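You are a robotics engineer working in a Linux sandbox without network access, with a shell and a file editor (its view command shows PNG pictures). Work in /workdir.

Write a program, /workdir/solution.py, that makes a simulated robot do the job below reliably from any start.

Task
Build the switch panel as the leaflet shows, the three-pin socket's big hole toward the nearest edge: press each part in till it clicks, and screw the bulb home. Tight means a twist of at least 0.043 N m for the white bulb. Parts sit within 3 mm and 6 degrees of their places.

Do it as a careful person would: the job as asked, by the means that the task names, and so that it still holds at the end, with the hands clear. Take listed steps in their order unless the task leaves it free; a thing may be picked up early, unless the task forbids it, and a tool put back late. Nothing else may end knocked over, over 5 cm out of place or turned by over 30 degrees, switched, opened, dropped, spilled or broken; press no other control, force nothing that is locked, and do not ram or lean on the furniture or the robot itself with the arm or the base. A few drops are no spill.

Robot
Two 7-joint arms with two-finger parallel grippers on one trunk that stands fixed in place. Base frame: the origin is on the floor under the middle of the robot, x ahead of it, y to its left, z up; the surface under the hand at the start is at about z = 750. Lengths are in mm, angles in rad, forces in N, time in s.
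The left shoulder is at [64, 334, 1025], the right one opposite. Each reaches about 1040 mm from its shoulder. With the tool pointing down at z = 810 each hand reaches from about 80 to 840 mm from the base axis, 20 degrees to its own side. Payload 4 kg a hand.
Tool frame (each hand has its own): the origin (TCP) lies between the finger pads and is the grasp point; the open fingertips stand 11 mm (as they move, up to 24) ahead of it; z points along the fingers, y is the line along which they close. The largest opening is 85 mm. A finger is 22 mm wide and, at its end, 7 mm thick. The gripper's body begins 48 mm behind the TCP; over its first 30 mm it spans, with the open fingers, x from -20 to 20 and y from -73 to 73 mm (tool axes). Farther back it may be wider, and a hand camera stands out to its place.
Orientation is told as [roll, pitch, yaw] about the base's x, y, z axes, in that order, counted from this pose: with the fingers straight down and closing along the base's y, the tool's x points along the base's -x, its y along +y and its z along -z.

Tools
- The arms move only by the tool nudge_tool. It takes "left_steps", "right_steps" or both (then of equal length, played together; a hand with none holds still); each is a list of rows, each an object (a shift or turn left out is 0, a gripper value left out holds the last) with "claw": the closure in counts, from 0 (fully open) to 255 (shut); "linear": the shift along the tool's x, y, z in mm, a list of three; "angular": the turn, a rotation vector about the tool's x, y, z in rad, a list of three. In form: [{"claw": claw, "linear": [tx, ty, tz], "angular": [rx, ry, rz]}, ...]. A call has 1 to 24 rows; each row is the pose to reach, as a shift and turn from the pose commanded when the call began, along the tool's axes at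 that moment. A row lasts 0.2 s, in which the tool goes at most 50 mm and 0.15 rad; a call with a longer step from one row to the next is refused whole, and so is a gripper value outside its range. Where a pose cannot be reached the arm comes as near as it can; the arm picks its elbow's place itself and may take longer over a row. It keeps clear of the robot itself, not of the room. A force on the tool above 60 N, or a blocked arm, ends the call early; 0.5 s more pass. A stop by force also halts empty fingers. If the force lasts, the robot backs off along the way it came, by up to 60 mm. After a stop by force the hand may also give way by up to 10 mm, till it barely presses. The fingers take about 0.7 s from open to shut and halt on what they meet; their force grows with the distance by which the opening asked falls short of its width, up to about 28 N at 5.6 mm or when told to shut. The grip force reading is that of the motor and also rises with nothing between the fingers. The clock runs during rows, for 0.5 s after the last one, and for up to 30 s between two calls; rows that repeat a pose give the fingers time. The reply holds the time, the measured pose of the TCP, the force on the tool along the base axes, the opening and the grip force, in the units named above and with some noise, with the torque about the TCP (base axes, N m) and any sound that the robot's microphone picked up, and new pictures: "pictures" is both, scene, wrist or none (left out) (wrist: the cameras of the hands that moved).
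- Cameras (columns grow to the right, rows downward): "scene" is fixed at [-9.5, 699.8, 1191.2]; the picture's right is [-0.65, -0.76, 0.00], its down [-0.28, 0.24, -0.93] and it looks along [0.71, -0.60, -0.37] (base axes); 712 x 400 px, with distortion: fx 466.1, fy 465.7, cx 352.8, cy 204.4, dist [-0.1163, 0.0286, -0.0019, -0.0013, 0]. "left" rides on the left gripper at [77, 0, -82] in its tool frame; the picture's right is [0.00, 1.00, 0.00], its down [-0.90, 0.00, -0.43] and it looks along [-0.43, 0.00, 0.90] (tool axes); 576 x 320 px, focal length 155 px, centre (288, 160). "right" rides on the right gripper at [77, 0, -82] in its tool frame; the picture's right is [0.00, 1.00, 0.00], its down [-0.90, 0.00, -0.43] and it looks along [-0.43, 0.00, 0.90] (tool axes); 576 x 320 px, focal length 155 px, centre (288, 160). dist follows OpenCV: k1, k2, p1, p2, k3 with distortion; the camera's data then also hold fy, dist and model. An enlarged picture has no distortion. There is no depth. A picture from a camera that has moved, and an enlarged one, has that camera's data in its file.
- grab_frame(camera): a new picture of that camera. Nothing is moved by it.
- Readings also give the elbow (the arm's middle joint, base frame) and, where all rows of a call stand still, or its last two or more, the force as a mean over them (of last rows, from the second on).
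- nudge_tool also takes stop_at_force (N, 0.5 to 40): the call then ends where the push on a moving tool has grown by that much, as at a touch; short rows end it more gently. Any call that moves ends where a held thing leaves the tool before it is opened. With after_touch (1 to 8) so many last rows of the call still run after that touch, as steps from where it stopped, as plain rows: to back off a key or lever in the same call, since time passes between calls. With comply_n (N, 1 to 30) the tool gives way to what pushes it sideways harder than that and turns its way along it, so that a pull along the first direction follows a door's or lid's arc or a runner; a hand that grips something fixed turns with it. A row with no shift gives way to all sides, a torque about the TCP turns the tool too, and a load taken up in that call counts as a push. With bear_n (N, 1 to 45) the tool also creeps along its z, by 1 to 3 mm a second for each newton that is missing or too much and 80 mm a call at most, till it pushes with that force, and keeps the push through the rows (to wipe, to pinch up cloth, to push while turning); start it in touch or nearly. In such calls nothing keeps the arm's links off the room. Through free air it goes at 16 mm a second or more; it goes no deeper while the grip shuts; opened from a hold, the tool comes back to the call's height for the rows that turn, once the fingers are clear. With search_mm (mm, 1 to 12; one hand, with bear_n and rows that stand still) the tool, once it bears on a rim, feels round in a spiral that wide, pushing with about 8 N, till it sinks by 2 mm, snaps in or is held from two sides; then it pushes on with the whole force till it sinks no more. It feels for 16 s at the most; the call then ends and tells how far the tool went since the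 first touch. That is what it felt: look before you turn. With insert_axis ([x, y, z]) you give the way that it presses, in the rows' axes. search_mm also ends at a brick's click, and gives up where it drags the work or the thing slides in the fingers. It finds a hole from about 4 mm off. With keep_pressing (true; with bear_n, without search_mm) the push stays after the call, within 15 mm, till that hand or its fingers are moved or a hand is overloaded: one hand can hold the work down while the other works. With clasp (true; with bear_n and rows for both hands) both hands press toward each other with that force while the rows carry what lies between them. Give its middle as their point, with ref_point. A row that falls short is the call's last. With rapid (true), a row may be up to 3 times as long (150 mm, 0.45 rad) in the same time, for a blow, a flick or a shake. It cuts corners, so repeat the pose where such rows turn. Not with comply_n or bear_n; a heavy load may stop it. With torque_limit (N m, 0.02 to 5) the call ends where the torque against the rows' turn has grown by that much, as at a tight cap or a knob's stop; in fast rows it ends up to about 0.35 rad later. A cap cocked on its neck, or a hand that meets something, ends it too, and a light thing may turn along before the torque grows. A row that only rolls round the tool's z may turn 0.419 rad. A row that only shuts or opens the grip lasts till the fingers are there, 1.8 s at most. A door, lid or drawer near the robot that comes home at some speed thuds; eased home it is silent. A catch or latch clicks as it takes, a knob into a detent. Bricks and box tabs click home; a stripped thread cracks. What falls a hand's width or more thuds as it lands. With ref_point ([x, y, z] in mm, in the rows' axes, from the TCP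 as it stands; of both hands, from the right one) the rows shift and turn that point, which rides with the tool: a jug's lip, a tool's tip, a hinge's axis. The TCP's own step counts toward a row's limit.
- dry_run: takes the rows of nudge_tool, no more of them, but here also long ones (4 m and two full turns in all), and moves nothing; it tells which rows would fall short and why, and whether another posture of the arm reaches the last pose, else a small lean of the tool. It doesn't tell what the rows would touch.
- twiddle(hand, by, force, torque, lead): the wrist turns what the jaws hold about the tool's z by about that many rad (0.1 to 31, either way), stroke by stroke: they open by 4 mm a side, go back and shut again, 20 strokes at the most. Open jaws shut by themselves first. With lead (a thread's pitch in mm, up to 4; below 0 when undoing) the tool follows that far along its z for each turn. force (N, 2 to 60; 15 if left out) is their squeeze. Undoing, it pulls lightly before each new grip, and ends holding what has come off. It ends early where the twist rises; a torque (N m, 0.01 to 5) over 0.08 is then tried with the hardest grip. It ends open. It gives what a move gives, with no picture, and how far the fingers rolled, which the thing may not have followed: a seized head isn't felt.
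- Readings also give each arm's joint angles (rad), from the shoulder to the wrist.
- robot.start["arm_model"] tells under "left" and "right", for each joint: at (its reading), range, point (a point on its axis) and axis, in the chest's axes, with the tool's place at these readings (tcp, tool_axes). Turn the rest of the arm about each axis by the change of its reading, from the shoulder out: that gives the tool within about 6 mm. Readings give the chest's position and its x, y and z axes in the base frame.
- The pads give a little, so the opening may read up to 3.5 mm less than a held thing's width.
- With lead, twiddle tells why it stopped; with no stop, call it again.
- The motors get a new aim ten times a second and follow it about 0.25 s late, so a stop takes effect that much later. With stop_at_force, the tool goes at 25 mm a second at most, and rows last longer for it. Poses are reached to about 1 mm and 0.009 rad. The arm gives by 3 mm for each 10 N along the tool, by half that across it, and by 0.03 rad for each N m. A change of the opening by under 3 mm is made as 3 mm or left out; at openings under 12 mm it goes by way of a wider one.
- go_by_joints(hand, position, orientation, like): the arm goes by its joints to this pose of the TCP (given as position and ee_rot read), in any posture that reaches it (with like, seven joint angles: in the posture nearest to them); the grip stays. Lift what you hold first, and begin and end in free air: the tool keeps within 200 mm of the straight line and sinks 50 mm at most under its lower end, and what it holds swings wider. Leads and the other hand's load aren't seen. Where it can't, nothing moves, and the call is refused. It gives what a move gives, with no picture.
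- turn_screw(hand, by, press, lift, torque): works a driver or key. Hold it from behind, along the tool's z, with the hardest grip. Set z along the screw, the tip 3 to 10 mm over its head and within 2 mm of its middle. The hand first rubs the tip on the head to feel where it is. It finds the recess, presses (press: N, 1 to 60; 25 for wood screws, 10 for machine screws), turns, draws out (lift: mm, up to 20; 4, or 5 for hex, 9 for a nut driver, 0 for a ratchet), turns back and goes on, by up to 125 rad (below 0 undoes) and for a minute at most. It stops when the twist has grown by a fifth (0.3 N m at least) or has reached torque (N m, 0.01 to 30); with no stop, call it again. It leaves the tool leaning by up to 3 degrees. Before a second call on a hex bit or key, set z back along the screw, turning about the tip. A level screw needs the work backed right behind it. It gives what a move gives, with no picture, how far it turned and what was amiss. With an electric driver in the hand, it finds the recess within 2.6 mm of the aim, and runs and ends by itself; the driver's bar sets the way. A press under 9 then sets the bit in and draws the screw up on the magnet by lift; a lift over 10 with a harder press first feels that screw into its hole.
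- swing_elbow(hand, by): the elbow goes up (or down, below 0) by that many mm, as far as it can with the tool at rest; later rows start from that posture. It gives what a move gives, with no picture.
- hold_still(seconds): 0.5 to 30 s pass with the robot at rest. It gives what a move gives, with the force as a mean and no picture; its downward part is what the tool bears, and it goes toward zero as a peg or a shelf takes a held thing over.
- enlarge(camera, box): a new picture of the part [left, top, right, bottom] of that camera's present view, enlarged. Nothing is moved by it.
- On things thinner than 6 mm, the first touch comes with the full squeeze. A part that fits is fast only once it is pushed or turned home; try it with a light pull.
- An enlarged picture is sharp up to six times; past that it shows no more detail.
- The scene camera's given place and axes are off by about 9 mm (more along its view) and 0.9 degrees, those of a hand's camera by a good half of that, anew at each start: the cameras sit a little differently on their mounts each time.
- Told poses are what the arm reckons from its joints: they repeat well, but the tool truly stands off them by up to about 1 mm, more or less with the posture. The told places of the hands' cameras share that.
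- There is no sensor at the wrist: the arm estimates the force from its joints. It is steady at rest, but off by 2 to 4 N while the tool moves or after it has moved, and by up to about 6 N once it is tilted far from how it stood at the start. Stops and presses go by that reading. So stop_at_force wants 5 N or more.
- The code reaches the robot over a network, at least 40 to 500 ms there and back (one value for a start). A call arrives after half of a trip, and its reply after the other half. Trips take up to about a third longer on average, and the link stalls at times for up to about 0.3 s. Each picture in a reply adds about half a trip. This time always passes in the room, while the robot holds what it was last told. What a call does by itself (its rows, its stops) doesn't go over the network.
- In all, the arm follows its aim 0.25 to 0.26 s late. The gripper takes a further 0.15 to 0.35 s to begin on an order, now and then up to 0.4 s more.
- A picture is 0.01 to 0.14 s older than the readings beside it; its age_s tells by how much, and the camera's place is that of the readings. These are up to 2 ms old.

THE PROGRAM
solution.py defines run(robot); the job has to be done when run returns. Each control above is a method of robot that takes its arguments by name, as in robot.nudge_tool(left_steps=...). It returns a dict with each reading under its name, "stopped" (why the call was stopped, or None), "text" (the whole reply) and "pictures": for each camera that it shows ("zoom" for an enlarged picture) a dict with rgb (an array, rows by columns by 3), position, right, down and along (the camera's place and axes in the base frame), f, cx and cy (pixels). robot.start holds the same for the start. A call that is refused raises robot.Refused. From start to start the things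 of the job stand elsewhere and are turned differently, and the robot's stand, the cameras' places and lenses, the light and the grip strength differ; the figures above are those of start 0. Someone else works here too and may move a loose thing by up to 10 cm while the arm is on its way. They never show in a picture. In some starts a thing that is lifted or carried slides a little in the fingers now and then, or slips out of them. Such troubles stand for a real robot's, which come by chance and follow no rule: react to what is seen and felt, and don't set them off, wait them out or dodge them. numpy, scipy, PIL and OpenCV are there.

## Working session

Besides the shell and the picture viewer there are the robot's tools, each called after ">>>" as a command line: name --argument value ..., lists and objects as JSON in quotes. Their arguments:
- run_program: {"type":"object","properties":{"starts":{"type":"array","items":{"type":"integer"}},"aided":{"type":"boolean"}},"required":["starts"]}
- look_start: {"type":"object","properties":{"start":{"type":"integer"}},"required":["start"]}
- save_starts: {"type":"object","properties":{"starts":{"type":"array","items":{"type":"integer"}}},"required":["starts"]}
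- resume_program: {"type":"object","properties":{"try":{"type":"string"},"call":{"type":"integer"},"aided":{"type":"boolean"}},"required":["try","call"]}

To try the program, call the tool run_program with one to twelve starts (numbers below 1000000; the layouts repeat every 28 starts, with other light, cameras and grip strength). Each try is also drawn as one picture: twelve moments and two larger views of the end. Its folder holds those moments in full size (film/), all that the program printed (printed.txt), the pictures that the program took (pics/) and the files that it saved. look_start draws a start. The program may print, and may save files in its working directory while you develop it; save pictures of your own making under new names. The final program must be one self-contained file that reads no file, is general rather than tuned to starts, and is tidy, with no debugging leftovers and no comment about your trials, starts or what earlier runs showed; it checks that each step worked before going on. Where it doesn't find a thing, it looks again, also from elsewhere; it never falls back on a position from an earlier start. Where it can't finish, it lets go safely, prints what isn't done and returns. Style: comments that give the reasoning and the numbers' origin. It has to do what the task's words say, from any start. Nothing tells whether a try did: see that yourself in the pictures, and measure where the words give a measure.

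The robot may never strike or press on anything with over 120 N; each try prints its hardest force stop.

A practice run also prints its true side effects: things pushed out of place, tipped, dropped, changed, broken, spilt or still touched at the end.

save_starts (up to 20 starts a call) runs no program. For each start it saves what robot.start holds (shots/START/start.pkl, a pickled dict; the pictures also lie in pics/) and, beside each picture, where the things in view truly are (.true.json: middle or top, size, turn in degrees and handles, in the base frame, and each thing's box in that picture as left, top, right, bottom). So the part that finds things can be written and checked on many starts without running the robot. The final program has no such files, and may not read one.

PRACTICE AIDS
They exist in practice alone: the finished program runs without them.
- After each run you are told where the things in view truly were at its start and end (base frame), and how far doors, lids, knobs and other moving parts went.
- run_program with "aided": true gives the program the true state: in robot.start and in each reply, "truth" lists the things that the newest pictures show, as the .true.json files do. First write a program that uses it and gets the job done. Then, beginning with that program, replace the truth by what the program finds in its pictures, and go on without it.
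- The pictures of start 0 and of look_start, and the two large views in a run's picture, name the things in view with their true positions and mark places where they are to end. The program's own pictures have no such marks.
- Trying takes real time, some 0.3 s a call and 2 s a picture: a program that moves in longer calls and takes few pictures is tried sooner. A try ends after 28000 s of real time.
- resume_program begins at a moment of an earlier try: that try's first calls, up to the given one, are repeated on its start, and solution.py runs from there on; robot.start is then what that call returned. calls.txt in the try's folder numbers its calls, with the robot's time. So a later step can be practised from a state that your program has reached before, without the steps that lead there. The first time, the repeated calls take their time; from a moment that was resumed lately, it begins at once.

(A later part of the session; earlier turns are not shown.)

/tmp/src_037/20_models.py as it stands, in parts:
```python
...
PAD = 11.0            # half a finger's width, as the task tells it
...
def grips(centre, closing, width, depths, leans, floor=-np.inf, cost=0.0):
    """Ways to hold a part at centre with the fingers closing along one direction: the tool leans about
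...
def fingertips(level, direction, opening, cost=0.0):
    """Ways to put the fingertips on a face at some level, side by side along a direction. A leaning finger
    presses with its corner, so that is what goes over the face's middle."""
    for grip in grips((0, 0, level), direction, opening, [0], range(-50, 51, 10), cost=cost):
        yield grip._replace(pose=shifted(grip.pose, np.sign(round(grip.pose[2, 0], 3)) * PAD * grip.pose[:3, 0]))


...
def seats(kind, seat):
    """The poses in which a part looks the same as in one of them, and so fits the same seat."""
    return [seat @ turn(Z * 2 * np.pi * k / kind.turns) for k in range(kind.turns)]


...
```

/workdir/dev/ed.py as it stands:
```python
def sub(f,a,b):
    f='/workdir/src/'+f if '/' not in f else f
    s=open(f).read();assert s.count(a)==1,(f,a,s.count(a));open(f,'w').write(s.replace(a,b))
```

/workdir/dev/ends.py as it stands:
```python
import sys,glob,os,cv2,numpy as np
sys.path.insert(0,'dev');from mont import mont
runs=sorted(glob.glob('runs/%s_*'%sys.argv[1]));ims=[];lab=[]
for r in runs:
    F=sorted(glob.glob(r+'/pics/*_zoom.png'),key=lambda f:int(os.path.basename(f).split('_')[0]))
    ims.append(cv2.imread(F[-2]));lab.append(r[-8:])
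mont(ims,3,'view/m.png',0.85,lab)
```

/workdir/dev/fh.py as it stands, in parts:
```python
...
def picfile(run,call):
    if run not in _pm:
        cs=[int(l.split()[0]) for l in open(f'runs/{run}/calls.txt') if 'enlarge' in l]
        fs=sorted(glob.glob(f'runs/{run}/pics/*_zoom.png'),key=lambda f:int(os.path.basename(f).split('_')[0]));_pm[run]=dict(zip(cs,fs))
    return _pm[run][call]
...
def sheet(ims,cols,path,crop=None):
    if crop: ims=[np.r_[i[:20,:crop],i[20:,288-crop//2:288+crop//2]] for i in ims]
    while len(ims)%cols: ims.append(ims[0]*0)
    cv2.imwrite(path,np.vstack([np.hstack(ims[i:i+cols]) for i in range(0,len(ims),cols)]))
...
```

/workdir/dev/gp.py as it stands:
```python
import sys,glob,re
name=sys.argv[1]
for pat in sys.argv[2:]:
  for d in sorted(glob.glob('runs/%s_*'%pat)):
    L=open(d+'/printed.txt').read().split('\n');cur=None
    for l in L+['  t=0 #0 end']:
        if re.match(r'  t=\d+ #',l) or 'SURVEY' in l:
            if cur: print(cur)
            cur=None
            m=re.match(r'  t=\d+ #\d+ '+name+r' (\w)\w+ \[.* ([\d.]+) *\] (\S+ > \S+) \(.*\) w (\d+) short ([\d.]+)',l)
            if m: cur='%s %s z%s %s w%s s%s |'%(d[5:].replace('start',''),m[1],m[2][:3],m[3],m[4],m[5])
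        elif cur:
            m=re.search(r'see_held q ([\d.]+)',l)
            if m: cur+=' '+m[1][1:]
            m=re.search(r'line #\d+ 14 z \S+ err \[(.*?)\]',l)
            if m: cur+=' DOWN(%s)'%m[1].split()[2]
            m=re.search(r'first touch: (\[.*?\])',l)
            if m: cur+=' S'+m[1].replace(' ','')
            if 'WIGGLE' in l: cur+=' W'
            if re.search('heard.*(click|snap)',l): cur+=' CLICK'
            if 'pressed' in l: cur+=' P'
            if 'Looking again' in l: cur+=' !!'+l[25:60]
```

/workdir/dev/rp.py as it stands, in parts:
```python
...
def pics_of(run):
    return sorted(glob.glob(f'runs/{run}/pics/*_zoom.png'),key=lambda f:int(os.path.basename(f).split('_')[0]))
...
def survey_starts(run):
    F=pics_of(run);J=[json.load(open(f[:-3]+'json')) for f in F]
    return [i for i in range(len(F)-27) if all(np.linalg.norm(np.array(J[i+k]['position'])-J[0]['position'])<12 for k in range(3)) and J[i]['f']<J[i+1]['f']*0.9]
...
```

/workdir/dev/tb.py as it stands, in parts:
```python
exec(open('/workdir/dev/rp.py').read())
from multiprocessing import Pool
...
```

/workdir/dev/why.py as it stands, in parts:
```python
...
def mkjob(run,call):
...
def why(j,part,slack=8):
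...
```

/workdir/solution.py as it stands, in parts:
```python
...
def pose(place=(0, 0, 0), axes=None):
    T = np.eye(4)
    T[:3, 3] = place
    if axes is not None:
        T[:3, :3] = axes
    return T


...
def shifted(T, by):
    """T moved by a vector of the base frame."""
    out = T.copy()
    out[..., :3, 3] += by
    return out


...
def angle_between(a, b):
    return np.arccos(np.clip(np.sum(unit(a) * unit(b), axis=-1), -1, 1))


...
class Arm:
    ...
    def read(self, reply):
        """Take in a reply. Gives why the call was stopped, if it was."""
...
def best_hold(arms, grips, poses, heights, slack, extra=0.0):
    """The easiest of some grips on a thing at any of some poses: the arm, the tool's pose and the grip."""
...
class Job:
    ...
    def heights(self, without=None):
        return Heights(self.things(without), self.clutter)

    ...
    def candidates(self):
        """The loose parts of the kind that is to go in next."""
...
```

```bash
cd /workdir; python3 dev/gp.py 'black plug' 036 037 038; for r in 038_start164 038_start168; do awk '/  t=.*black plug.*-10, 42/{p=1} /  t=.*bulb/{p=0} p' runs/$r/printed.txt | grep -v "see_panel\|see_part" | cut -c1-150; done
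```

```text
036_123 r z763 13 > 9 w38 s0.0 | .83 .89 DOWN(3.5) S[1.5,-0.2,-1.4] CLICK
036_131 r z763 9 > 9 w38 s0.0 | .80 .82 DOWN(2.3) S[0.1,0.3,-1.3] CLICK W
036_132 r z763 20 > 19 w36 s0.0 | .82 .82 DOWN(4.6) S[-3.0,-2.0,-4.9] CLICK P
036_133 r z761 10 > 9 w38 s0.0 | .46 .46 .41 .77 DOWN(3.6) S[-1.7,-1.2,-2.2] CLICK
036_134 r z762 9 > 9 w38 s0.0 | .80 .80 DOWN(2.9) S[-1.6,-1.8,-2.7] CLICK
036_135 r z762 10 > 9 w36 s0.0 | .80 .78 DOWN(3.8) S[-1.9,0.2,-5.2] P CLICK P
036_136 r z763 9 > 9 w36 s0.0 | .75 .87 DOWN(4.5) S[-1.8,-0.1,-8.5] CLICK
036_137 r z763 20 > 19 w38 s0.0 | .65 .62 DOWN(2.1) S[-1.7,-1.5,-2.6] CLICK P
036_138 r z763 0 > 0 w38 s0.0 | .51 .79 DOWN(3.) S[-1.3,0.6,-1.8] CLICK
036_139 r z762 20 > 19 w36 s0.0 | .85 .85 DOWN(3.8) S[0.2,-0.1,-4.0] CLICK
037_134 r z763 10 > 9 w38 s0.0 | .73 .83 DOWN(5.1) S[-1.9,-1.9,-4.6] CLICK
037_139 r z762 20 > 19 w36 s0.0 | .85 .86 DOWN(2.8) S[0.2,-1.1,-2.1] CLICK
037_141 r z763 0 > 0 w38 s0.0 | .50 .75 DOWN(3.4) S[-1.0,-0.5,-1.7] CLICK
037_142 r z763 9 > 9 w38 s0.0 | .42 .50 .38 .77 DOWN(10.) S[-0.5,1.1,-7.2] CLICK
037_143 r z761 3 > 0 w38 s0.0 | .38 .50 .50 .76 DOWN(10.9) S[-1.2,-2.6,-7.6] CLICK
037_159 r z762 9 > 9 w38 s0.0 | .51 .82 DOWN(9.7) S[0.4,1.4,-7.5] CLICK !!sn't where it was seen
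037_167 r z763 20 > 19 w36 s0.0 | .85 .85 DOWN(2.1) S[-1.0,-1.7,-1.5] CLICK
038_144 r z763 0 > 0 w38 s0.0 | .80 .78 DOWN(3.1) S[-0.3,-0.1,-1.3] CLICK W
038_160 r z763 10 > 9 w36 s0.0 | .54 .62 .74 DOWN(5.8) S[-5.0,-1.9,-7.4] CLICK
038_161 r z763 10 > 9 w38 s0.0 | .42 .79 DOWN(2.6) S[0.1,2.2,-1.8] CLICK P
038_163 r z763 10 > 9 w36 s0.0 | .74 .75 DOWN(3.9) S[-2.3,-2.1,-5.0] CLICK P
038_164 r z763 19 > 19 w38 s0.0 | .53 .80 DOWN(6.8) S[-1.6,-2.6,-7.1] P CLICK P
038_165 r z763 30 > 30 w38 s0.0 | .94 .95 DOWN(4.5) S[0.7,0.7,-3.9] CLICK
038_168 r z763 21 > 19 w36 s0.0 | .86 .83 DOWN(3.8) S[-2.3,-0.4,-4.6] P CLICK P
038_196 r z763 30 > 29 w36 s0.0 | .99 .99 DOWN(4.4) S[-0.2,-0.1,-4.2] CLICK
  t=924 #492 black plug right [420.5   1.6 763. ] 19 > 19 (-10, 42, 8) w 38 short 0.0 cost 0.1  slack 16
    line #497 9 z 790.7 err [ 0.7 -0.  -0.1] 0.1 deg F [ 0.5 -0.8  2.5] w 54.0
    fit139 see_held q 0.53 [689.7 -27.  848.6] [ 0.5  0.1 -0.2  0.   0.  -0.1] 
    fit140 see_held q 0.80 [689.6 -28.4 846.8] [ 0.4 -1.3 -2.  -2.8  0.1 -0.2] 
    line #505  z 845.4 err [ 0.4 -0.1 -0.3] 0.4 deg F [-0.8 -0.9  0.2] w 38.0
    line #506 14 z 841.5 err [-0.4 -0.7  6.8] 0.6 deg F [-3.7 -1.5 10. ] w 38.0
      #507 nudge_tool the right tool went since the first touch: [-1.6, -2.6, -7.1] / stopped in row 10 (right hand): it sank and bears again, or is h
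    bear #507 10 ['search_mm'] z 834.5 d [-1.4 -2.6 -7. ] 2.3 deg F [-0.7 -0.4  0. ] w 38.0
    bear #508 20 ['comply_n'] z 833.5 d [-0.3 -0.3 -1. ] 0.6 deg F [-2.5 -1.4 19.7] w 38.0
      #514 nudge_tool stopped in row 5 (right hand): force
    line #514 6 z 853.3 err [ 0.2  0.1 12.1] 0.4 deg F [-0.8 -0.5  1.1] w 0.0
    bear #515 20 ['comply_n'] z 851.3 d [ 3.8  2.3 -2. ] 0.4 deg F [-1.4 -0.7 19.2] w 0.0
    bear #516 30 ['comply_n'] z 850.6 d [ 0.9  0.1 -0.7] 0.8 deg F [ 0.3 -0.5 28.8] w 0.0
    bear #517 40 ['comply_n'] z 850.1 d [ 0.5  0.7 -0.5] 0.7 deg F [-0.7 -0.7 39.3] w 0.0
    pressed right 6
      #522 nudge_tool stopped in row 6 (right hand): force
    line #522 6 z 852.4 err [ 0.4 -0.4 10.7] 0.3 deg F [1.4 0.6 3.1] w 0.0
      #523 nudge_tool heard: snap
    bear #523 20 ['comply_n'] z 848.1 d [ 1.   0.8 -4.3] 1.3 deg F [-2.5 -1.7 19.4] w 0.0
    pressed right 30
  t=1211 #626 black plug right [ 700.5 -335.6  763. ] 21 > 19 (-10, 42, 8) w 36 short 0.0 cost 1.3  slack 16
    line #630 9 z 793.4 err [-0.5 -1.1 -0.7] 0.1 deg F [-0.3  0.6 -0.5] w 52.0
    fit133 see_held q 0.86 [742.4  70.7 847.5] [ 0.6  0.1 -0.2 -0.2  0.2 -0.2] 
    fit134 see_held q 0.83 [742.   70.7 847.2] [ 0.3  0.1 -0.4 -0.3  1.6 -0.3] 
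    line #638  z 847.1 err [ 0.7  0.7 -0.4] 0.2 deg F [-1.6 -1.4  0. ] w 36.5
    line #639  z 847.9 err [ 0.2 -0.1  0.4] 0.3 deg F [-0.9 -1.  -1.6] w 36.5
    line #640 14 z 840.3 err [0.1 0.9 3.8] 0.5 deg F [-0.8 -0.9  4. ] w 36.5
      #641 nudge_tool the right tool went since the first touch: [-2.3, -0.4, -4.6]
    bear #641 10 ['search_mm'] z 836.1 d [-2.2 -0.6 -4.2] 1.5 deg F [-0.6 -6.5  9.3] w 36.0
    bear #642 20 ['comply_n'] z 835.9 d [-0.3 -0.3 -0.2] 0.8 deg F [-1.6 -5.3 19.9] w 36.0
      #648 nudge_tool stopped in row 6 (right hand): force
    line #648 6 z 852.2 err [ 1.  -0.4 11.9] 0.3 deg F [ 0.2 -2.3  1.4] w 0.0
    bear #649 20 ['comply_n'] z 850.0 d [ 2.2  1.1 -2.2] 2.3 deg F [-2.3 -5.6 19.8] w 0.0
    bear #650 30 ['comply_n'] z 849.7 d [-0.2 -0.2 -0.3] 1.1 deg F [-2.4 -6.  30.2] w 0.0
      #651 nudge_tool stopped in row 10 (right hand): the arm was blocked; the commanded pose is now the measured one
    bear #651 40 ['comply_n'] z 848.8 d [-0.9  0.6 -0.9] 2.9 deg F [-1.5 -3.4  0.3] w 0.0
    pressed right 46
      #657 nudge_tool stopped in row 6 (right hand): force
    line #657 6 z 851.8 err [-0.4 -0.2 10.4] 0.1 deg F [-2.  -1.7  0.4] w 0.0
    bear #658 20 ['comply_n'] z 851.4 d [ 0.2 -0.1 -0.4] 1.8 deg F [-2.9 -4.4 18.7] w 0.0
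    bear #659 30 ['comply_n'] z 850.9 d [-0.4 -0.7 -0.5] 0.7 deg F [-2.3 -4.3 29.6] w 0.0
      #660 nudge_tool heard: snap / stopped in row 10 (right hand): the arm was blocked; the commanded pose is now the measured one
    bear #660 40 ['comply_n'] z 848.1 d [-2.7 -0.4 -2.8] 0.6 deg F [-1.5 -3.   1.6] w 0.0
    pressed right 32v
```

```bash
cd /workdir; export OMP_NUM_THREADS=1 OPENBLAS_NUM_THREADS=1; cat > /tmp/e.py <<'E'
exec(open('dev/ed.py').read())
sub('20_models.py','''    presses with its corner, so that is what goes over the face's middle."""
    for grip in grips((0, 0, level), direction, opening, [0], range(-50, 51, 10), cost=cost):
        yield grip._replace(pose=shifted(grip.pose, np.sign(round(grip.pose[2, 0], 3)) * PAD * grip.pose[:3, 0]))''','''    presses with its corner, so that is what goes over the face's middle; it pushes less straight, so it costs more."""
    for grip in grips((0, 0, level), direction, opening, [0], range(-50, 51, 10)):
        sine = round(grip.pose[2, 0], 3)
        yield grip._replace(pose=shifted(grip.pose, np.sign(sine) * PAD * grip.pose[:3, 0]), cost=cost + sine ** 2)''')
E
python3 /tmp/e.py; sh dev/mk.sh; awk 'length>120' solution.py; wc -l solution.py; python3 -m pyflakes solution.py 2>&1 | head; grep -n "DEV ONLY\|pickle\|open(" solution.py; cat > /tmp/q.py <<'E'
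import sys;__name__='x'
exec(open('/workdir/dev/why.py').read())
for run in ['038_start168','038_start164','038_start160','038_start165']:
    cs=sorted(int(f.split('state')[1][:-4]) for f in glob.glob(f'runs/{run}/state*.pkl'))
    j=mkjob(run,cs[-3]);k,at=j.todo[0]
    j.arms[1].parked=lambda:False
    a,T,g=best_hold(j.arms,k.presses,seats(k,j.panel@pose(at)),j.heights(j.candidates()[0]),0);print(run,k.name,a.name,np.degrees(angle_between(T[:3,2],-Z)).round(),g.cost)
E
python3 /tmp/q.py; cp solution.py /tmp/sol_039.py
```

```text
1990 solution.py
python3.13: No module named pyflakes
038_start168 black plug right 30.0 0.25
038_start164 black plug right 10.0 0.030275999999999997
038_start160 black plug right 20.0 0.11696400000000001
038_start165 black plug right 10.0 0.030275999999999997
```

>>> run_program --starts '[224,145,146,147,148,149,150,151,152,153]'

```text
start 224: the program ran to its end; ended at 1397 s after 677 calls; force stops 0; side effects: none; picture: runs/039_start224/film.png
truly, at the start (base frame, mm): switch panel box middle [698.0, 60.0, 777.0], turned -90.0 degrees; white switch middle [458.0, 104.0, 762.0], turned -46.0 degrees; white switch middle [719.0, 396.0, 762.0], turned -73.0 degrees; white switch middle [634.0, 473.0, 762.0], turned -135.0 degrees; white switch middle [877.0, 332.0, 762.0], turned -20.0 degrees; white switch middle [430.0, 363.0, 762.0], turned 84.0 degrees; white switch middle [652.0, 318.0, 762.0], turned 116.0 degrees; porcelain fuse middle [840.0, 46.0, 762.0], turned -67.0 degrees; porcelain fuse middle [767.0, 307.0, 762.0], turned 42.0 degrees; porcelain fuse middle [869.0, 458.0, 762.0], turned -20.0 degrees; red indicator middle [401.0, -237.0, 762.0], turned -31.0 degrees; two-pin socket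 middle [606.0, -321.0, 762.0], turned 104.0 degrees; three-pin socket middle [672.0, -197.0, 762.0], turned 169.0 degrees; fan regulator middle [540.0, 73.0, 767.0], turned -48.0 degrees; batten holder middle [599.0, -168.0, 772.0], turned 82.0 degrees; blue knob middle [873.0, -225.0, 758.0], turned -101.0 degrees
truly, at the end (base frame, mm): switch panel box middle [698.0, 60.0, 777.0], turned -90.0 degrees; white switch middle [652.0, 85.0, 791.0], turned -90.0 degrees; white switch middle [653.0, 205.0, 791.0], turned 90.0 degrees; white switch middle [652.0, 125.0, 791.0], turned -90.0 degrees; white switch middle [652.0, 5.0, 791.0], turned 90.0 degrees; white switch middle [652.0, 45.0, 791.0], turned 90.0 degrees; white switch middle [652.0, 165.0, 791.0], turned -90.0 degrees; porcelain fuse middle [740.0, 206.0, 811.0], turned 90.0 degrees; porcelain fuse middle [740.0, 122.0, 811.0], turned 89.0 degrees; porcelain fuse middle [740.0, 164.0, 811.0], turned 90.0 degrees; red indicator middle [652.0, -35.0, 790.0], turned 90.0 degrees; two-pin socket middle [652.0, -80.0, 788.0], turned -90.0 degrees; three-pin socket middle [740.0, 70.0, 788.0], turned -90.0 degrees; fan regulator middle [740.0, 8.0, 794.0], turned -90.0 degrees; batten holder middle [740.0, -66.0, 802.0], turned 0.0 degrees; blue knob middle [740.0, 8.0, 809.0], turned -101.0 degrees
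Looking again: there is no room for the three-pin socket
The panel is built.

start 145: the program ran to its end; ended at 1144 s after 542 calls; force stops 0; side effects: none; picture: runs/039_start145/film.png
truly, at the start (base frame, mm): switch panel box middle [648.0, 60.0, 777.0], turned -90.0 degrees; white switch middle [599.0, 278.0, 762.0], turned -158.0 degrees; white switch middle [546.0, 367.0, 762.0], turned -54.0 degrees; white switch middle [691.0, 424.0, 762.0], turned -109.0 degrees; white switch middle [862.0, 360.0, 762.0], turned 146.0 degrees; white switch middle [521.0, 459.0, 762.0], turned 135.0 degrees; white switch middle [782.0, 198.0, 762.0], turned -26.0 degrees; porcelain fuse middle [508.0, 209.0, 762.0], turned 111.0 degrees; porcelain fuse middle [408.0, 361.0, 762.0], turned 36.0 degrees; porcelain fuse middle [695.0, 316.0, 762.0], turned -64.0 degrees; red indicator middle [732.0, -369.0, 762.0], turned -57.0 degrees; two-pin socket middle [673.0, -256.0, 762.0], turned 170.0 degrees; three-pin socket middle [512.0, 8.0, 762.0], turned 5.0 degrees; fan regulator middle [876.0, -267.0, 767.0], turned -178.0 degrees; batten holder middle [468.0, -225.0, 772.0], turned 124.0 degrees; blue knob middle [782.0, 47.0, 758.0], turned 133.0 degrees
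truly, at the end (base frame, mm): switch panel box middle [647.0, 60.0, 777.0], turned -90.0 degrees; white switch middle [601.0, 165.0, 791.0], turned -90.0 degrees; white switch middle [601.0, 45.0, 791.0], turned 91.0 degrees; white switch middle [601.0, 125.0, 791.0], turned -90.0 degrees; white switch middle [601.0, 85.0, 791.0], turned -90.0 degrees; white switch middle [601.0, 205.0, 791.0], turned 90.0 degrees; white switch middle [602.0, 5.0, 791.0], turned 90.0 degrees; porcelain fuse middle [689.0, 122.0, 811.0], turned 90.0 degrees; porcelain fuse middle [688.0, 206.0, 811.0], turned 90.0 degrees; porcelain fuse middle [688.0, 164.0, 811.0], turned 90.0 degrees; red indicator middle [602.0, -35.0, 790.0], turned -90.0 degrees; two-pin socket middle [602.0, -80.0, 788.0], turned 90.0 degrees; three-pin socket middle [689.0, 70.0, 788.0], turned -90.0 degrees; fan regulator middle [689.0, 8.0, 794.0], turned -90.0 degrees; batten holder middle [690.0, -66.0, 802.0], turned 1.0 degrees; blue knob middle [689.0, 8.0, 809.0], turned 58.0 degrees
The panel is built.

start 146: the program ran to its end; ended at 1211 s after 529 calls; force stops 0; side effects: none; picture: runs/039_start146/film.png
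truly, at the start (base frame, mm): switch panel box middle [588.0, 51.0, 777.0], turned -91.0 degrees; white switch middle [393.0, 94.0, 762.0], turned -171.0 degrees; white switch middle [671.0, 366.0, 762.0], turned 177.0 degrees; white switch middle [439.0, 181.0, 762.0], turned 76.0 degrees; white switch middle [741.0, -11.0, 762.0], turned 1.0 degrees; white switch middle [730.0, 183.0, 762.0], turned -153.0 degrees; white switch middle [556.0, 460.0, 762.0], turned -102.0 degrees; porcelain fuse middle [704.0, 282.0, 762.0], turned 155.0 degrees; porcelain fuse middle [603.0, 362.0, 762.0], turned 77.0 degrees; porcelain fuse middle [557.0, 280.0, 762.0], turned 93.0 degrees; red indicator middle [751.0, -302.0, 762.0], turned 153.0 degrees; two-pin socket middle [753.0, -99.0, 762.0], turned 47.0 degrees; three-pin socket middle [416.0, -320.0, 762.0], turned 4.0 degrees; fan regulator middle [578.0, -188.0, 767.0], turned 74.0 degrees; batten holder middle [675.0, -383.0, 772.0], turned -153.0 degrees; blue knob middle [461.0, 91.0, 758.0], turned 104.0 degrees
truly, at the end (base frame, mm): switch panel box middle [587.0, 50.0, 777.0], turned -91.0 degrees; white switch middle [542.0, 76.0, 791.0], turned -91.0 degrees; white switch middle [542.0, 116.0, 791.0], turned -91.0 degrees; white switch middle [543.0, 196.0, 791.0], turned 89.0 degrees; white switch middle [541.0, 36.0, 791.0], turned -90.0 degrees; white switch middle [543.0, 156.0, 791.0], turned -91.0 degrees; white switch middle [541.0, -4.0, 791.0], turned 89.0 degrees; porcelain fuse middle [631.0, 196.0, 811.0], turned -90.0 degrees; porcelain fuse middle [630.0, 111.0, 811.0], turned 89.0 degrees; porcelain fuse middle [630.0, 154.0, 811.0], turned 89.0 degrees; red indicator middle [540.0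, -44.0, 791.0], turned -91.0 degrees; two-pin socket middle [539.0, -89.0, 788.0], turned -91.0 degrees; three-pin socket middle [629.0, 60.0, 788.0], turned -91.0 degrees; fan regulator middle [628.0, -2.0, 794.0], turned -91.0 degrees; batten holder middle [627.0, -76.0, 802.0], turned -1.0 degrees; blue knob middle [628.0, -2.0, 809.0], turned 14.0 degrees
The panel is built.

start 147: the program ran to its end; ended at 1136 s after 537 calls; force stops 0; side effects: none; picture: runs/039_start147/film.png
truly, at the start (base frame, mm): switch panel box middle [443.0, -24.0, 777.0], turned 84.0 degrees; white switch middle [626.0, 274.0, 762.0], turned 116.0 degrees; white switch middle [599.0, 207.0, 762.0], turned -98.0 degrees; white switch middle [539.0, 291.0, 762.0], turned -32.0 degrees; white switch middle [667.0, 140.0, 762.0], turned 8.0 degrees; white switch middle [636.0, 41.0, 762.0], turned -122.0 degrees; white switch middle [472.0, 283.0, 762.0], turned -177.0 degrees; porcelain fuse middle [703.0, 365.0, 762.0], turned -54.0 degrees; porcelain fuse middle [731.0, 253.0, 762.0], turned -19.0 degrees; porcelain fuse middle [728.0, 29.0, 762.0], turned 17.0 degrees; red indicator middle [624.0, -350.0, 762.0], turned -174.0 degrees; two-pin socket middle [636.0, -142.0, 762.0], turned 22.0 degrees; three-pin socket middle [553.0, -391.0, 762.0], turned 176.0 degrees; fan regulator middle [518.0, -469.0, 767.0], turned 86.0 degrees; batten holder middle [379.0, -375.0, 772.0], turned 153.0 degrees; blue knob middle [551.0, -251.0, 758.0], turned -132.0 degrees
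truly, at the end (base frame, mm): switch panel box middle [441.0, -22.0, 777.0], turned 84.0 degrees; white switch middle [489.0, -12.0, 791.0], turned 85.0 degrees; white switch middle [481.0, -92.0, 791.0], turned 84.0 degrees; white switch middle [476.0, -131.0, 791.0], turned 84.0 degrees; white switch middle [472.0, -171.0, 791.0], turned -96.0 degrees; white switch middle [493.0, 28.0, 791.0], turned 85.0 degrees; white switch middle [485.0, -52.0, 791.0], turned 84.0 degrees; porcelain fuse middle [393.0, -80.0, 811.0], turned 85.0 degrees; porcelain fuse middle [389.0, -122.0, 811.0], turned 84.0 degrees; porcelain fuse middle [384.0, -163.0, 811.0], turned 84.0 degrees; red indicator middle [497.0, 68.0, 790.0], turned -96.0 degrees; two-pin socket middle [501.0, 112.0, 788.0], turned 84.0 degrees; three-pin socket middle [398.0, -28.0, 788.0], turned 84.0 degrees; fan regulator middle [405.0, 34.0, 794.0], turned -96.0 degrees; batten holder middle [412.0, 107.0, 802.0], turned 174.0 degrees; blue knob middle [405.0, 34.0, 809.0], turned -47.0 degrees
The panel is built.

start 148: the program ran to its end; ended at 3088 s after 1372 calls; force stops 0; side effects: none; picture: runs/039_start148/film.png
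truly, at the start (base frame, mm): switch panel box middle [578.0, -49.0, 777.0], turned -88.0 degrees; white switch middle [399.0, 158.0, 762.0], turned 103.0 degrees; white switch middle [535.0, 352.0, 762.0], turned -114.0 degrees; white switch middle [460.0, 328.0, 762.0], turned 12.0 degrees; white switch middle [782.0, 239.0, 762.0], turned 38.0 degrees; white switch middle [702.0, 286.0, 762.0], turned -90.0 degrees; white switch middle [774.0, 319.0, 762.0], turned -169.0 degrees; porcelain fuse middle [580.0, 233.0, 762.0], turned 42.0 degrees; porcelain fuse middle [701.0, 211.0, 762.0], turned -85.0 degrees; porcelain fuse middle [846.0, 271.0, 762.0], turned 2.0 degrees; red indicator middle [543.0, -275.0, 762.0], turned 113.0 degrees; two-pin socket middle [480.0, -384.0, 762.0], turned -168.0 degrees; three-pin socket middle [445.0, -294.0, 762.0], turned 72.0 degrees; fan regulator middle [384.0, 13.0, 767.0], turned -114.0 degrees; batten holder middle [554.0, -359.0, 772.0], turned 109.0 degrees; blue knob middle [763.0, -324.0, 758.0], turned -81.0 degrees
truly, at the end (base frame, mm): switch panel box middle [576.0, -49.0, 777.0], turned -88.0 degrees; white switch middle [529.0, 15.0, 791.0], turned -88.0 degrees; white switch middle [532.0, -105.0, 791.0], turned 92.0 degrees; white switch middle [530.0, -25.0, 791.0], turned 92.0 degrees; white switch middle [527.0, 95.0, 791.0], turned 91.0 degrees; white switch middle [531.0, -65.0, 791.0], turned 92.0 degrees; white switch middle [528.0, 55.0, 791.0], turned 91.0 degrees; porcelain fuse middle [614.0, 98.0, 811.0], turned -88.0 degrees; porcelain fuse middle [616.0, 57.0, 811.0], turned -88.0 degrees; porcelain fuse middle [617.0, 14.0, 811.0], turned 92.0 degrees; red indicator middle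 [533.0, -145.0, 790.0], turned -89.0 degrees; two-pin socket middle [534.0, -190.0, 788.0], turned 92.0 degrees; three-pin socket middle [618.0, -38.0, 788.0], turned -88.0 degrees; fan regulator middle [620.0, -100.0, 794.0], turned 92.0 degrees; batten holder middle [622.0, -174.0, 802.0], turned -88.0 degrees; blue knob middle [620.0, -100.0, 809.0], turned -169.0 degrees
Looking again: the fuse isn't under the fingertips
Looking again: the fuse isn't in the fingers
Looking again: the fingers met something over the fuse
Looking again: the fuse isn't in the fingers
Looking again: the fuse doesn't sit in the fingers as it should
Looking again: the fuse isn't in the fingers
Looking again: the fingers met something over the fuse
Looking again: the black plug doesn't go into its place
The panel is built.

start 149: the program ran to its end; ended at 1401 s after 694 calls; force stops 0; side effects: none; picture: runs/039_start149/film.png
truly, at the start (base frame, mm): switch panel box middle [659.0, 2.0, 777.0], turned -90.0 degrees; white switch middle [430.0, -62.0, 762.0], turned 166.0 degrees; white switch middle [523.0, 67.0, 762.0], turned 9.0 degrees; white switch middle [728.0, 440.0, 762.0], turned -11.0 degrees; white switch middle [491.0, 339.0, 762.0], turned 100.0 degrees; white switch middle [867.0, 324.0, 762.0], turned 91.0 degrees; white switch middle [464.0, 422.0, 762.0], turned -87.0 degrees; porcelain fuse middle [650.0, 305.0, 762.0], turned -45.0 degrees; porcelain fuse middle [517.0, 202.0, 762.0], turned -26.0 degrees; porcelain fuse middle [777.0, 258.0, 762.0], turned 174.0 degrees; red indicator middle [500.0, -25.0, 762.0], turned -80.0 degrees; two-pin socket middle [541.0, -229.0, 762.0], turned 171.0 degrees; three-pin socket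 middle [630.0, -356.0, 762.0], turned 19.0 degrees; fan regulator middle [425.0, -279.0, 767.0], turned -78.0 degrees; batten holder middle [831.0, -458.0, 772.0], turned -137.0 degrees; blue knob middle [515.0, -155.0, 758.0], turned -3.0 degrees
truly, at the end (base frame, mm): switch panel box middle [657.0, 2.0, 777.0], turned -90.0 degrees; white switch middle [611.0, 66.0, 791.0], turned -90.0 degrees; white switch middle [612.0, -54.0, 791.0], turned 90.0 degrees; white switch middle [611.0, 106.0, 791.0], turned 90.0 degrees; white switch middle [611.0, 146.0, 791.0], turned -90.0 degrees; white switch middle [611.0, 26.0, 791.0], turned 90.0 degrees; white switch middle [611.0, -14.0, 791.0], turned 90.0 degrees; porcelain fuse middle [699.0, 147.0, 811.0], turned 90.0 degrees; porcelain fuse middle [699.0, 105.0, 811.0], turned 90.0 degrees; porcelain fuse middle [699.0, 63.0, 811.0], turned 90.0 degrees; red indicator middle [612.0, -94.0, 790.0], turned 90.0 degrees; two-pin socket middle [611.0, -139.0, 788.0], turned 90.0 degrees; three-pin socket middle [699.0, 12.0, 788.0], turned -90.0 degrees; fan regulator middle [699.0, -50.0, 794.0], turned -90.0 degrees; batten holder middle [699.0, -124.0, 802.0], turned -90.0 degrees; blue knob middle [699.0, -50.0, 809.0], turned -91.0 degrees
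Looking again: the left arm was stopped on its way: stopped in row 5 (left hand): the held thing left the tool; the commanded pose is now the measured one
Looking again: the black plug doesn't click home
The panel is built.

start 150: the program ran to its end; ended at 1311 s after 677 calls; force stops 0; side effects: none; picture: runs/039_start150/film.png
truly, at the start (base frame, mm): switch panel box middle [643.0, 2.0, 777.0], turned -98.0 degrees; white switch middle [452.0, -76.0, 762.0], turned -53.0 degrees; white switch middle [353.0, 221.0, 762.0], turned -141.0 degrees; white switch middle [472.0, 111.0, 762.0], turned 140.0 degrees; white switch middle [433.0, 365.0, 762.0], turned 125.0 degrees; white switch middle [849.0, 337.0, 762.0], turned -154.0 degrees; white switch middle [460.0, 231.0, 762.0], turned -166.0 degrees; porcelain fuse middle [752.0, 247.0, 762.0], turned -174.0 degrees; porcelain fuse middle [558.0, 269.0, 762.0], turned -119.0 degrees; porcelain fuse middle [574.0, 360.0, 762.0], turned 109.0 degrees; red indicator middle [424.0, -442.0, 762.0], turned 64.0 degrees; two-pin socket middle [656.0, -467.0, 762.0], turned 20.0 degrees; three-pin socket middle [541.0, -291.0, 762.0], turned -21.0 degrees; fan regulator middle [483.0, -170.0, 767.0], turned -175.0 degrees; batten holder middle [558.0, -449.0, 772.0], turned -88.0 degrees; blue knob middle [617.0, -283.0, 758.0], turned 45.0 degrees
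truly, at the end (base frame, mm): switch panel box middle [644.0, 2.0, 777.0], turned -98.0 degrees; white switch middle [608.0, 73.0, 791.0], turned -98.0 degrees; white switch middle [591.0, -46.0, 791.0], turned 82.0 degrees; white switch middle [614.0, 113.0, 791.0], turned 82.0 degrees; white switch middle [619.0, 152.0, 791.0], turned 82.0 degrees; white switch middle [602.0, 33.0, 791.0], turned -98.0 degrees; white switch middle [596.0, -6.0, 791.0], turned 82.0 degrees; porcelain fuse middle [700.0, 98.0, 811.0], turned 82.0 degrees; porcelain fuse middle [706.0, 141.0, 811.0], turned -98.0 degrees; porcelain fuse middle [694.0, 57.0, 811.0], turned 82.0 degrees; red indicator middle [585.0, -85.0, 790.0], turned -98.0 degrees; two-pin socket middle [578.0, -130.0, 788.0], turned -98.0 degrees; three-pin socket middle [687.0, 6.0, 788.0], turned -98.0 degrees; fan regulator middle [678.0, -55.0, 794.0], turned -98.0 degrees; batten holder middle [667.0, -129.0, 802.0], turned 82.0 degrees; blue knob middle [678.0, -55.0, 809.0], turned 67.0 degrees
Looking again: the fan regulator isn't where it was seen
Looking again: the right arm was stopped on its way: stopped in row 5 (right hand): the held thing left the tool; the commanded pose is now the measured one
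Looking again: the right arm was stopped on its way: stopped in row 5 (right hand): the held thing left the tool; the commanded pose is now the measured one
The panel is built.

start 151: the program ran to its end; ended at 1435 s after 594 calls; force stops 0; side effects: none; picture: runs/039_start151/film.png
truly, at the start (base frame, mm): switch panel box middle [429.0, -32.0, 777.0], turned 166.0 degrees; white switch middle [434.0, 169.0, 762.0], turned 80.0 degrees; white switch middle [316.0, 170.0, 762.0], turned -22.0 degrees; white switch middle [596.0, 296.0, 762.0], turned 125.0 degrees; white switch middle [501.0, 143.0, 762.0], turned -176.0 degrees; white switch middle [794.0, 349.0, 762.0], turned 30.0 degrees; white switch middle [703.0, 341.0, 762.0], turned -22.0 degrees; porcelain fuse middle [604.0, 207.0, 762.0], turned 166.0 degrees; porcelain fuse middle [704.0, 69.0, 762.0], turned -71.0 degrees; porcelain fuse middle [513.0, 271.0, 762.0], turned -109.0 degrees; red indicator middle [721.0, -114.0, 762.0], turned 139.0 degrees; two-pin socket middle [678.0, -49.0, 762.0], turned -101.0 degrees; three-pin socket middle [505.0, -236.0, 762.0], turned -109.0 degrees; fan regulator middle [548.0, -373.0, 767.0], turned -105.0 degrees; batten holder middle [786.0, -346.0, 772.0], turned -40.0 degrees; blue knob middle [716.0, -197.0, 758.0], turned -84.0 degrees
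truly, at the end (base frame, mm): switch panel box middle [425.0, -33.0, 777.0], turned 165.0 degrees; white switch middle [499.0, -4.0, 791.0], turned 165.0 degrees; white switch middle [422.0, 16.0, 791.0], turned -14.0 degrees; white switch middle [577.0, -25.0, 791.0], turned 165.0 degrees; white switch middle [538.0, -15.0, 791.0], turned 165.0 degrees; white switch middle [383.0, 25.0, 791.0], turned -15.0 degrees; white switch middle [461.0, 6.0, 791.0], turned 165.0 degrees; porcelain fuse middle [515.0, -100.0, 811.0], turned 165.0 degrees; porcelain fuse middle [556.0, -111.0, 811.0], turned 165.0 degrees; porcelain fuse middle [474.0, -89.0, 811.0], turned 165.0 degrees; red indicator middle [345.0, 36.0, 790.0], turned -15.0 degrees; two-pin socket middle [301.0, 47.0, 788.0], turned -15.0 degrees; three-pin socket middle [424.0, -76.0, 788.0], turned 165.0 degrees; fan regulator middle [364.0, -60.0, 794.0], turned -15.0 degrees; batten holder middle [292.0, -41.0, 802.0], turned 75.0 degrees; blue knob middle [364.0, -60.0, 809.0], turned 81.0 degrees
The panel is built.

start 152: the program ran to its end; ended at 1559 s after 719 calls; force stops 0; side effects: none; picture: runs/039_start152/film.png
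truly, at the start (base frame, mm): switch panel box middle [629.0, -37.0, 777.0], turned -81.0 degrees; white switch middle [422.0, 153.0, 762.0], turned 34.0 degrees; white switch middle [669.0, 377.0, 762.0], turned 109.0 degrees; white switch middle [718.0, 208.0, 762.0], turned 102.0 degrees; white switch middle [498.0, 223.0, 762.0], turned 16.0 degrees; white switch middle [465.0, 25.0, 762.0], turned 60.0 degrees; white switch middle [355.0, 262.0, 762.0], turned -180.0 degrees; porcelain fuse middle [679.0, 276.0, 762.0], turned 73.0 degrees; porcelain fuse middle [579.0, 334.0, 762.0], turned -62.0 degrees; porcelain fuse middle [775.0, 405.0, 762.0], turned 76.0 degrees; red indicator middle [709.0, -462.0, 762.0], turned -9.0 degrees; two-pin socket middle [597.0, -389.0, 762.0], turned -96.0 degrees; three-pin socket middle [386.0, -248.0, 762.0], turned -142.0 degrees; fan regulator middle [793.0, -264.0, 767.0], turned 172.0 degrees; batten holder middle [373.0, -417.0, 772.0], turned -49.0 degrees; blue knob middle [308.0, -254.0, 758.0], turned 71.0 degrees
truly, at the end (base frame, mm): switch panel box middle [625.0, -35.0, 777.0], turned -79.0 degrees; white switch middle [591.0, -97.0, 791.0], turned 101.0 degrees; white switch middle [583.0, -58.0, 791.0], turned 101.0 degrees; white switch middle [576.0, -19.0, 791.0], turned -79.0 degrees; white switch middle [561.0, 60.0, 791.0], turned -79.0 degrees; white switch middle [568.0, 20.0, 791.0], turned -79.0 degrees; white switch middle [553.0, 99.0, 791.0], turned 101.0 degrees; porcelain fuse middle [647.0, 75.0, 811.0], turned -79.0 degrees; porcelain fuse middle [639.0, 116.0, 811.0], turned 101.0 degrees; porcelain fuse middle [655.0, 34.0, 811.0], turned 101.0 degrees; red indicator middle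 [599.0, -137.0, 790.0], turned -79.0 degrees; two-pin socket middle [607.0, -181.0, 788.0], turned 101.0 degrees; three-pin socket middle [665.0, -17.0, 788.0], turned -79.0 degrees; fan regulator middle [676.0, -78.0, 794.0], turned -79.0 degrees; batten holder middle [690.0, -151.0, 802.0], turned 11.0 degrees; blue knob middle [676.0, -78.0, 809.0], turned -174.0 degrees
Looking again: the right arm was stopped on its way: stopped in row 4 (right hand): the held thing left the tool; the commanded pose is now the measured one
Looking again: the right arm was stopped on its way: stopped in row 13 (right hand): the held thing left the tool; the commanded pose is now the measured one
Looking again: the bulb doesn't go into its place
The panel is built.

start 153: the program ran to its end; ended at 1302 s after 523 calls; force stops 0; side effects: none; picture: runs/039_start153/film.png
truly, at the start (base frame, mm): switch panel box middle [605.0, -23.0, 777.0], turned -92.0 degrees; white switch middle [378.0, 113.0, 762.0], turned 64.0 degrees; white switch middle [683.0, 379.0, 762.0], turned 50.0 degrees; white switch middle [428.0, -3.0, 762.0], turned -137.0 degrees; white switch middle [864.0, 292.0, 762.0], turned 178.0 degrees; white switch middle [415.0, 193.0, 762.0], turned 180.0 degrees; white switch middle [575.0, 338.0, 762.0], turned 163.0 degrees; porcelain fuse middle [434.0, 324.0, 762.0], turned -140.0 degrees; porcelain fuse middle [600.0, 231.0, 762.0], turned -95.0 degrees; porcelain fuse middle [792.0, 418.0, 762.0], turned -103.0 degrees; red indicator middle [578.0, -299.0, 762.0], turned 42.0 degrees; two-pin socket middle [434.0, -305.0, 762.0], turned -127.0 degrees; three-pin socket middle [550.0, -390.0, 762.0], turned -98.0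 degrees; fan regulator middle [800.0, -354.0, 767.0], turned 100.0 degrees; batten holder middle [392.0, -377.0, 772.0], turned -177.0 degrees; blue knob middle [742.0, -117.0, 758.0], turned 44.0 degrees
truly, at the end (base frame, mm): switch panel box middle [603.0, -25.0, 777.0], turned -92.0 degrees; white switch middle [557.0, -38.0, 791.0], turned 88.0 degrees; white switch middle [563.0, 122.0, 791.0], turned 88.0 degrees; white switch middle [560.0, 42.0, 791.0], turned -92.0 degrees; white switch middle [558.0, 2.0, 791.0], turned -93.0 degrees; white switch middle [555.0, -78.0, 791.0], turned 87.0 degrees; white switch middle [562.0, 82.0, 791.0], turned -92.0 degrees; porcelain fuse middle [647.0, 36.0, 811.0], turned -92.0 degrees; porcelain fuse middle [649.0, 78.0, 811.0], turned -92.0 degrees; porcelain fuse middle [651.0, 119.0, 811.0], turned 88.0 degrees; red indicator middle [553.0, -118.0, 790.0], turned -92.0 degrees; two-pin socket middle [551.0, -163.0, 788.0], turned 88.0 degrees; three-pin socket middle [645.0, -17.0, 788.0], turned -93.0 degrees; fan regulator middle [643.0, -79.0, 794.0], turned 88.0 degrees; batten holder middle [639.0, -153.0, 802.0], turned -3.0 degrees; blue knob middle [643.0, -79.0, 809.0], turned -47.0 degrees
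Looking again: the white switch isn't where it was seen
The panel is built.
```

```bash
cd /workdir; python3 dev/ends.py 039; python3 -c "
from PIL import Image;print(Image.open('view/m.png').size)"
```

```text
(1470, 1088)
```

View /workdir/view/m.png

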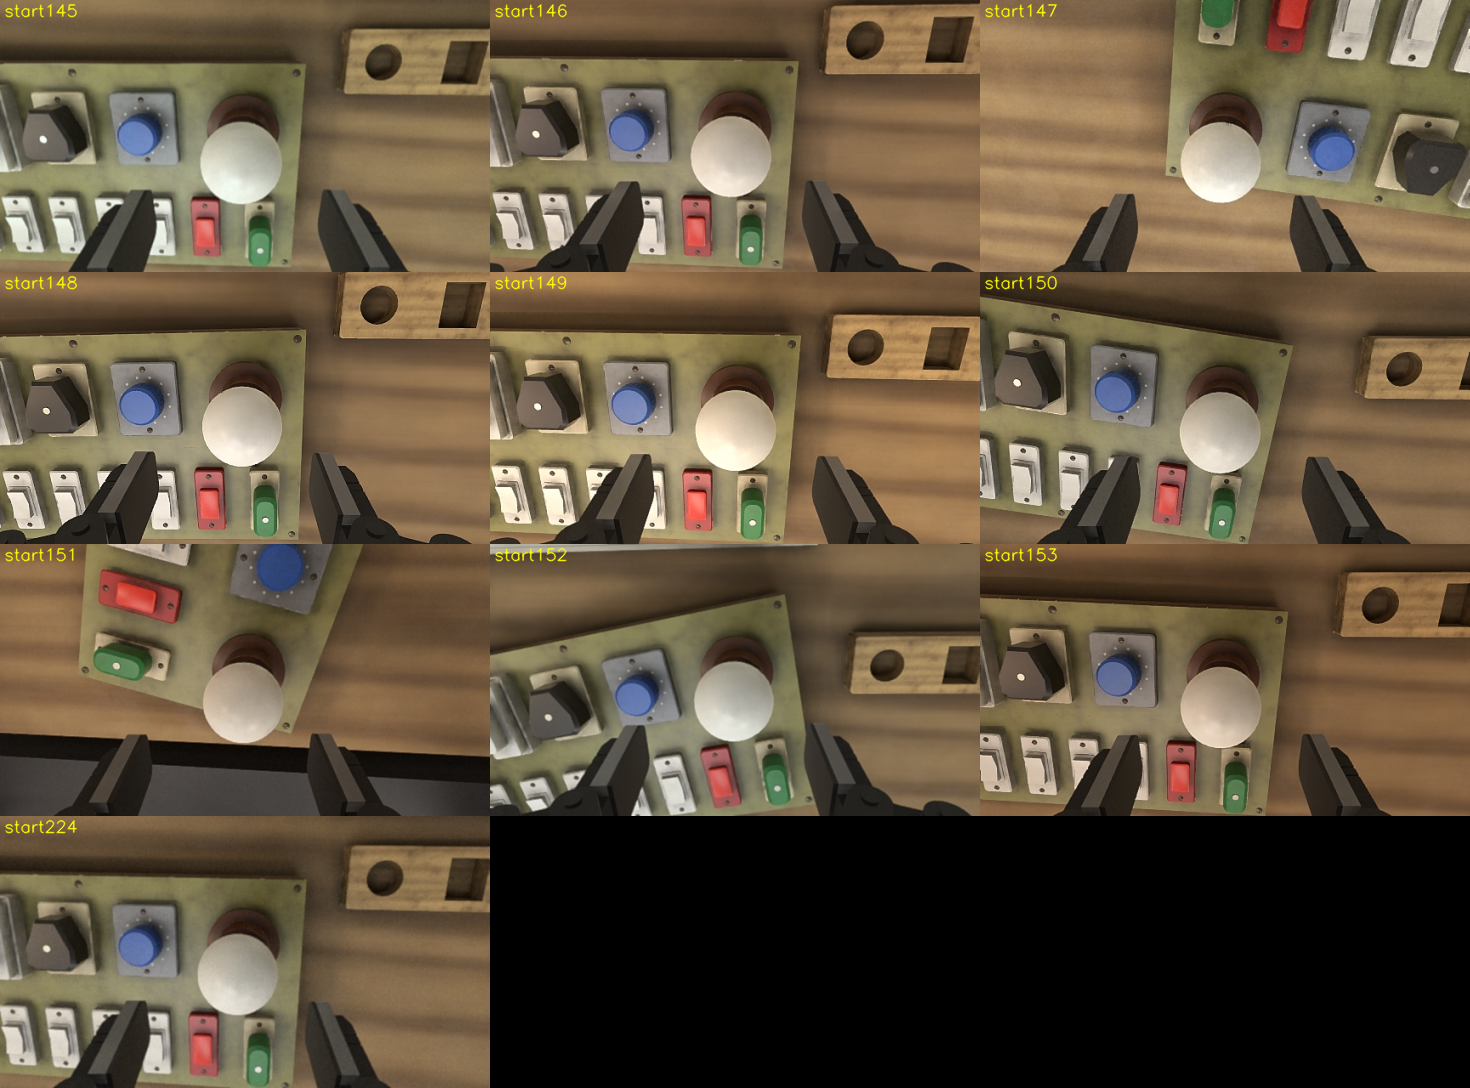

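```bash
cd /workdir; export OMP_NUM_THREADS=1 OPENBLAS_NUM_THREADS=1; cat > dev/seq.py <<'E'
# contact sheet of the non-survey pictures of a run: seq.py RUN first last
exec(open('/workdir/dev/rp.py').read())
run=sys.argv[1];F=pics_of(run);S=survey_starts(run);print('surveys at',S,len(F))
calls=[int(l.split()[0]) for l in open(f'runs/{run}/calls.txt') if 'enlarge' in l]
keep=[i for i in range(len(F)) if not any(s<=i<s+28 for s in S) and int(sys.argv[2])<=i<=int(sys.argv[3])]
ims=[]
for i in keep:
    im=cv2.imread(F[i])[:,108:468];im=cv2.resize(im,None,fx=.62,fy=.62,interpolation=cv2.INTER_AREA)
    cv2.putText(im,'%d #%d%s'%(i,calls[i],' S' if i-28 in S else ''),(3,14),0,.5,(0,255,255),2);ims.append(im)
sheet(ims,9,'view/m.png')
E
python3 dev/seq.py 039_start148 0 230
```

```text
surveys at [0, 41, 89, 136, 184, 235, 283, 330, 451] 491
```

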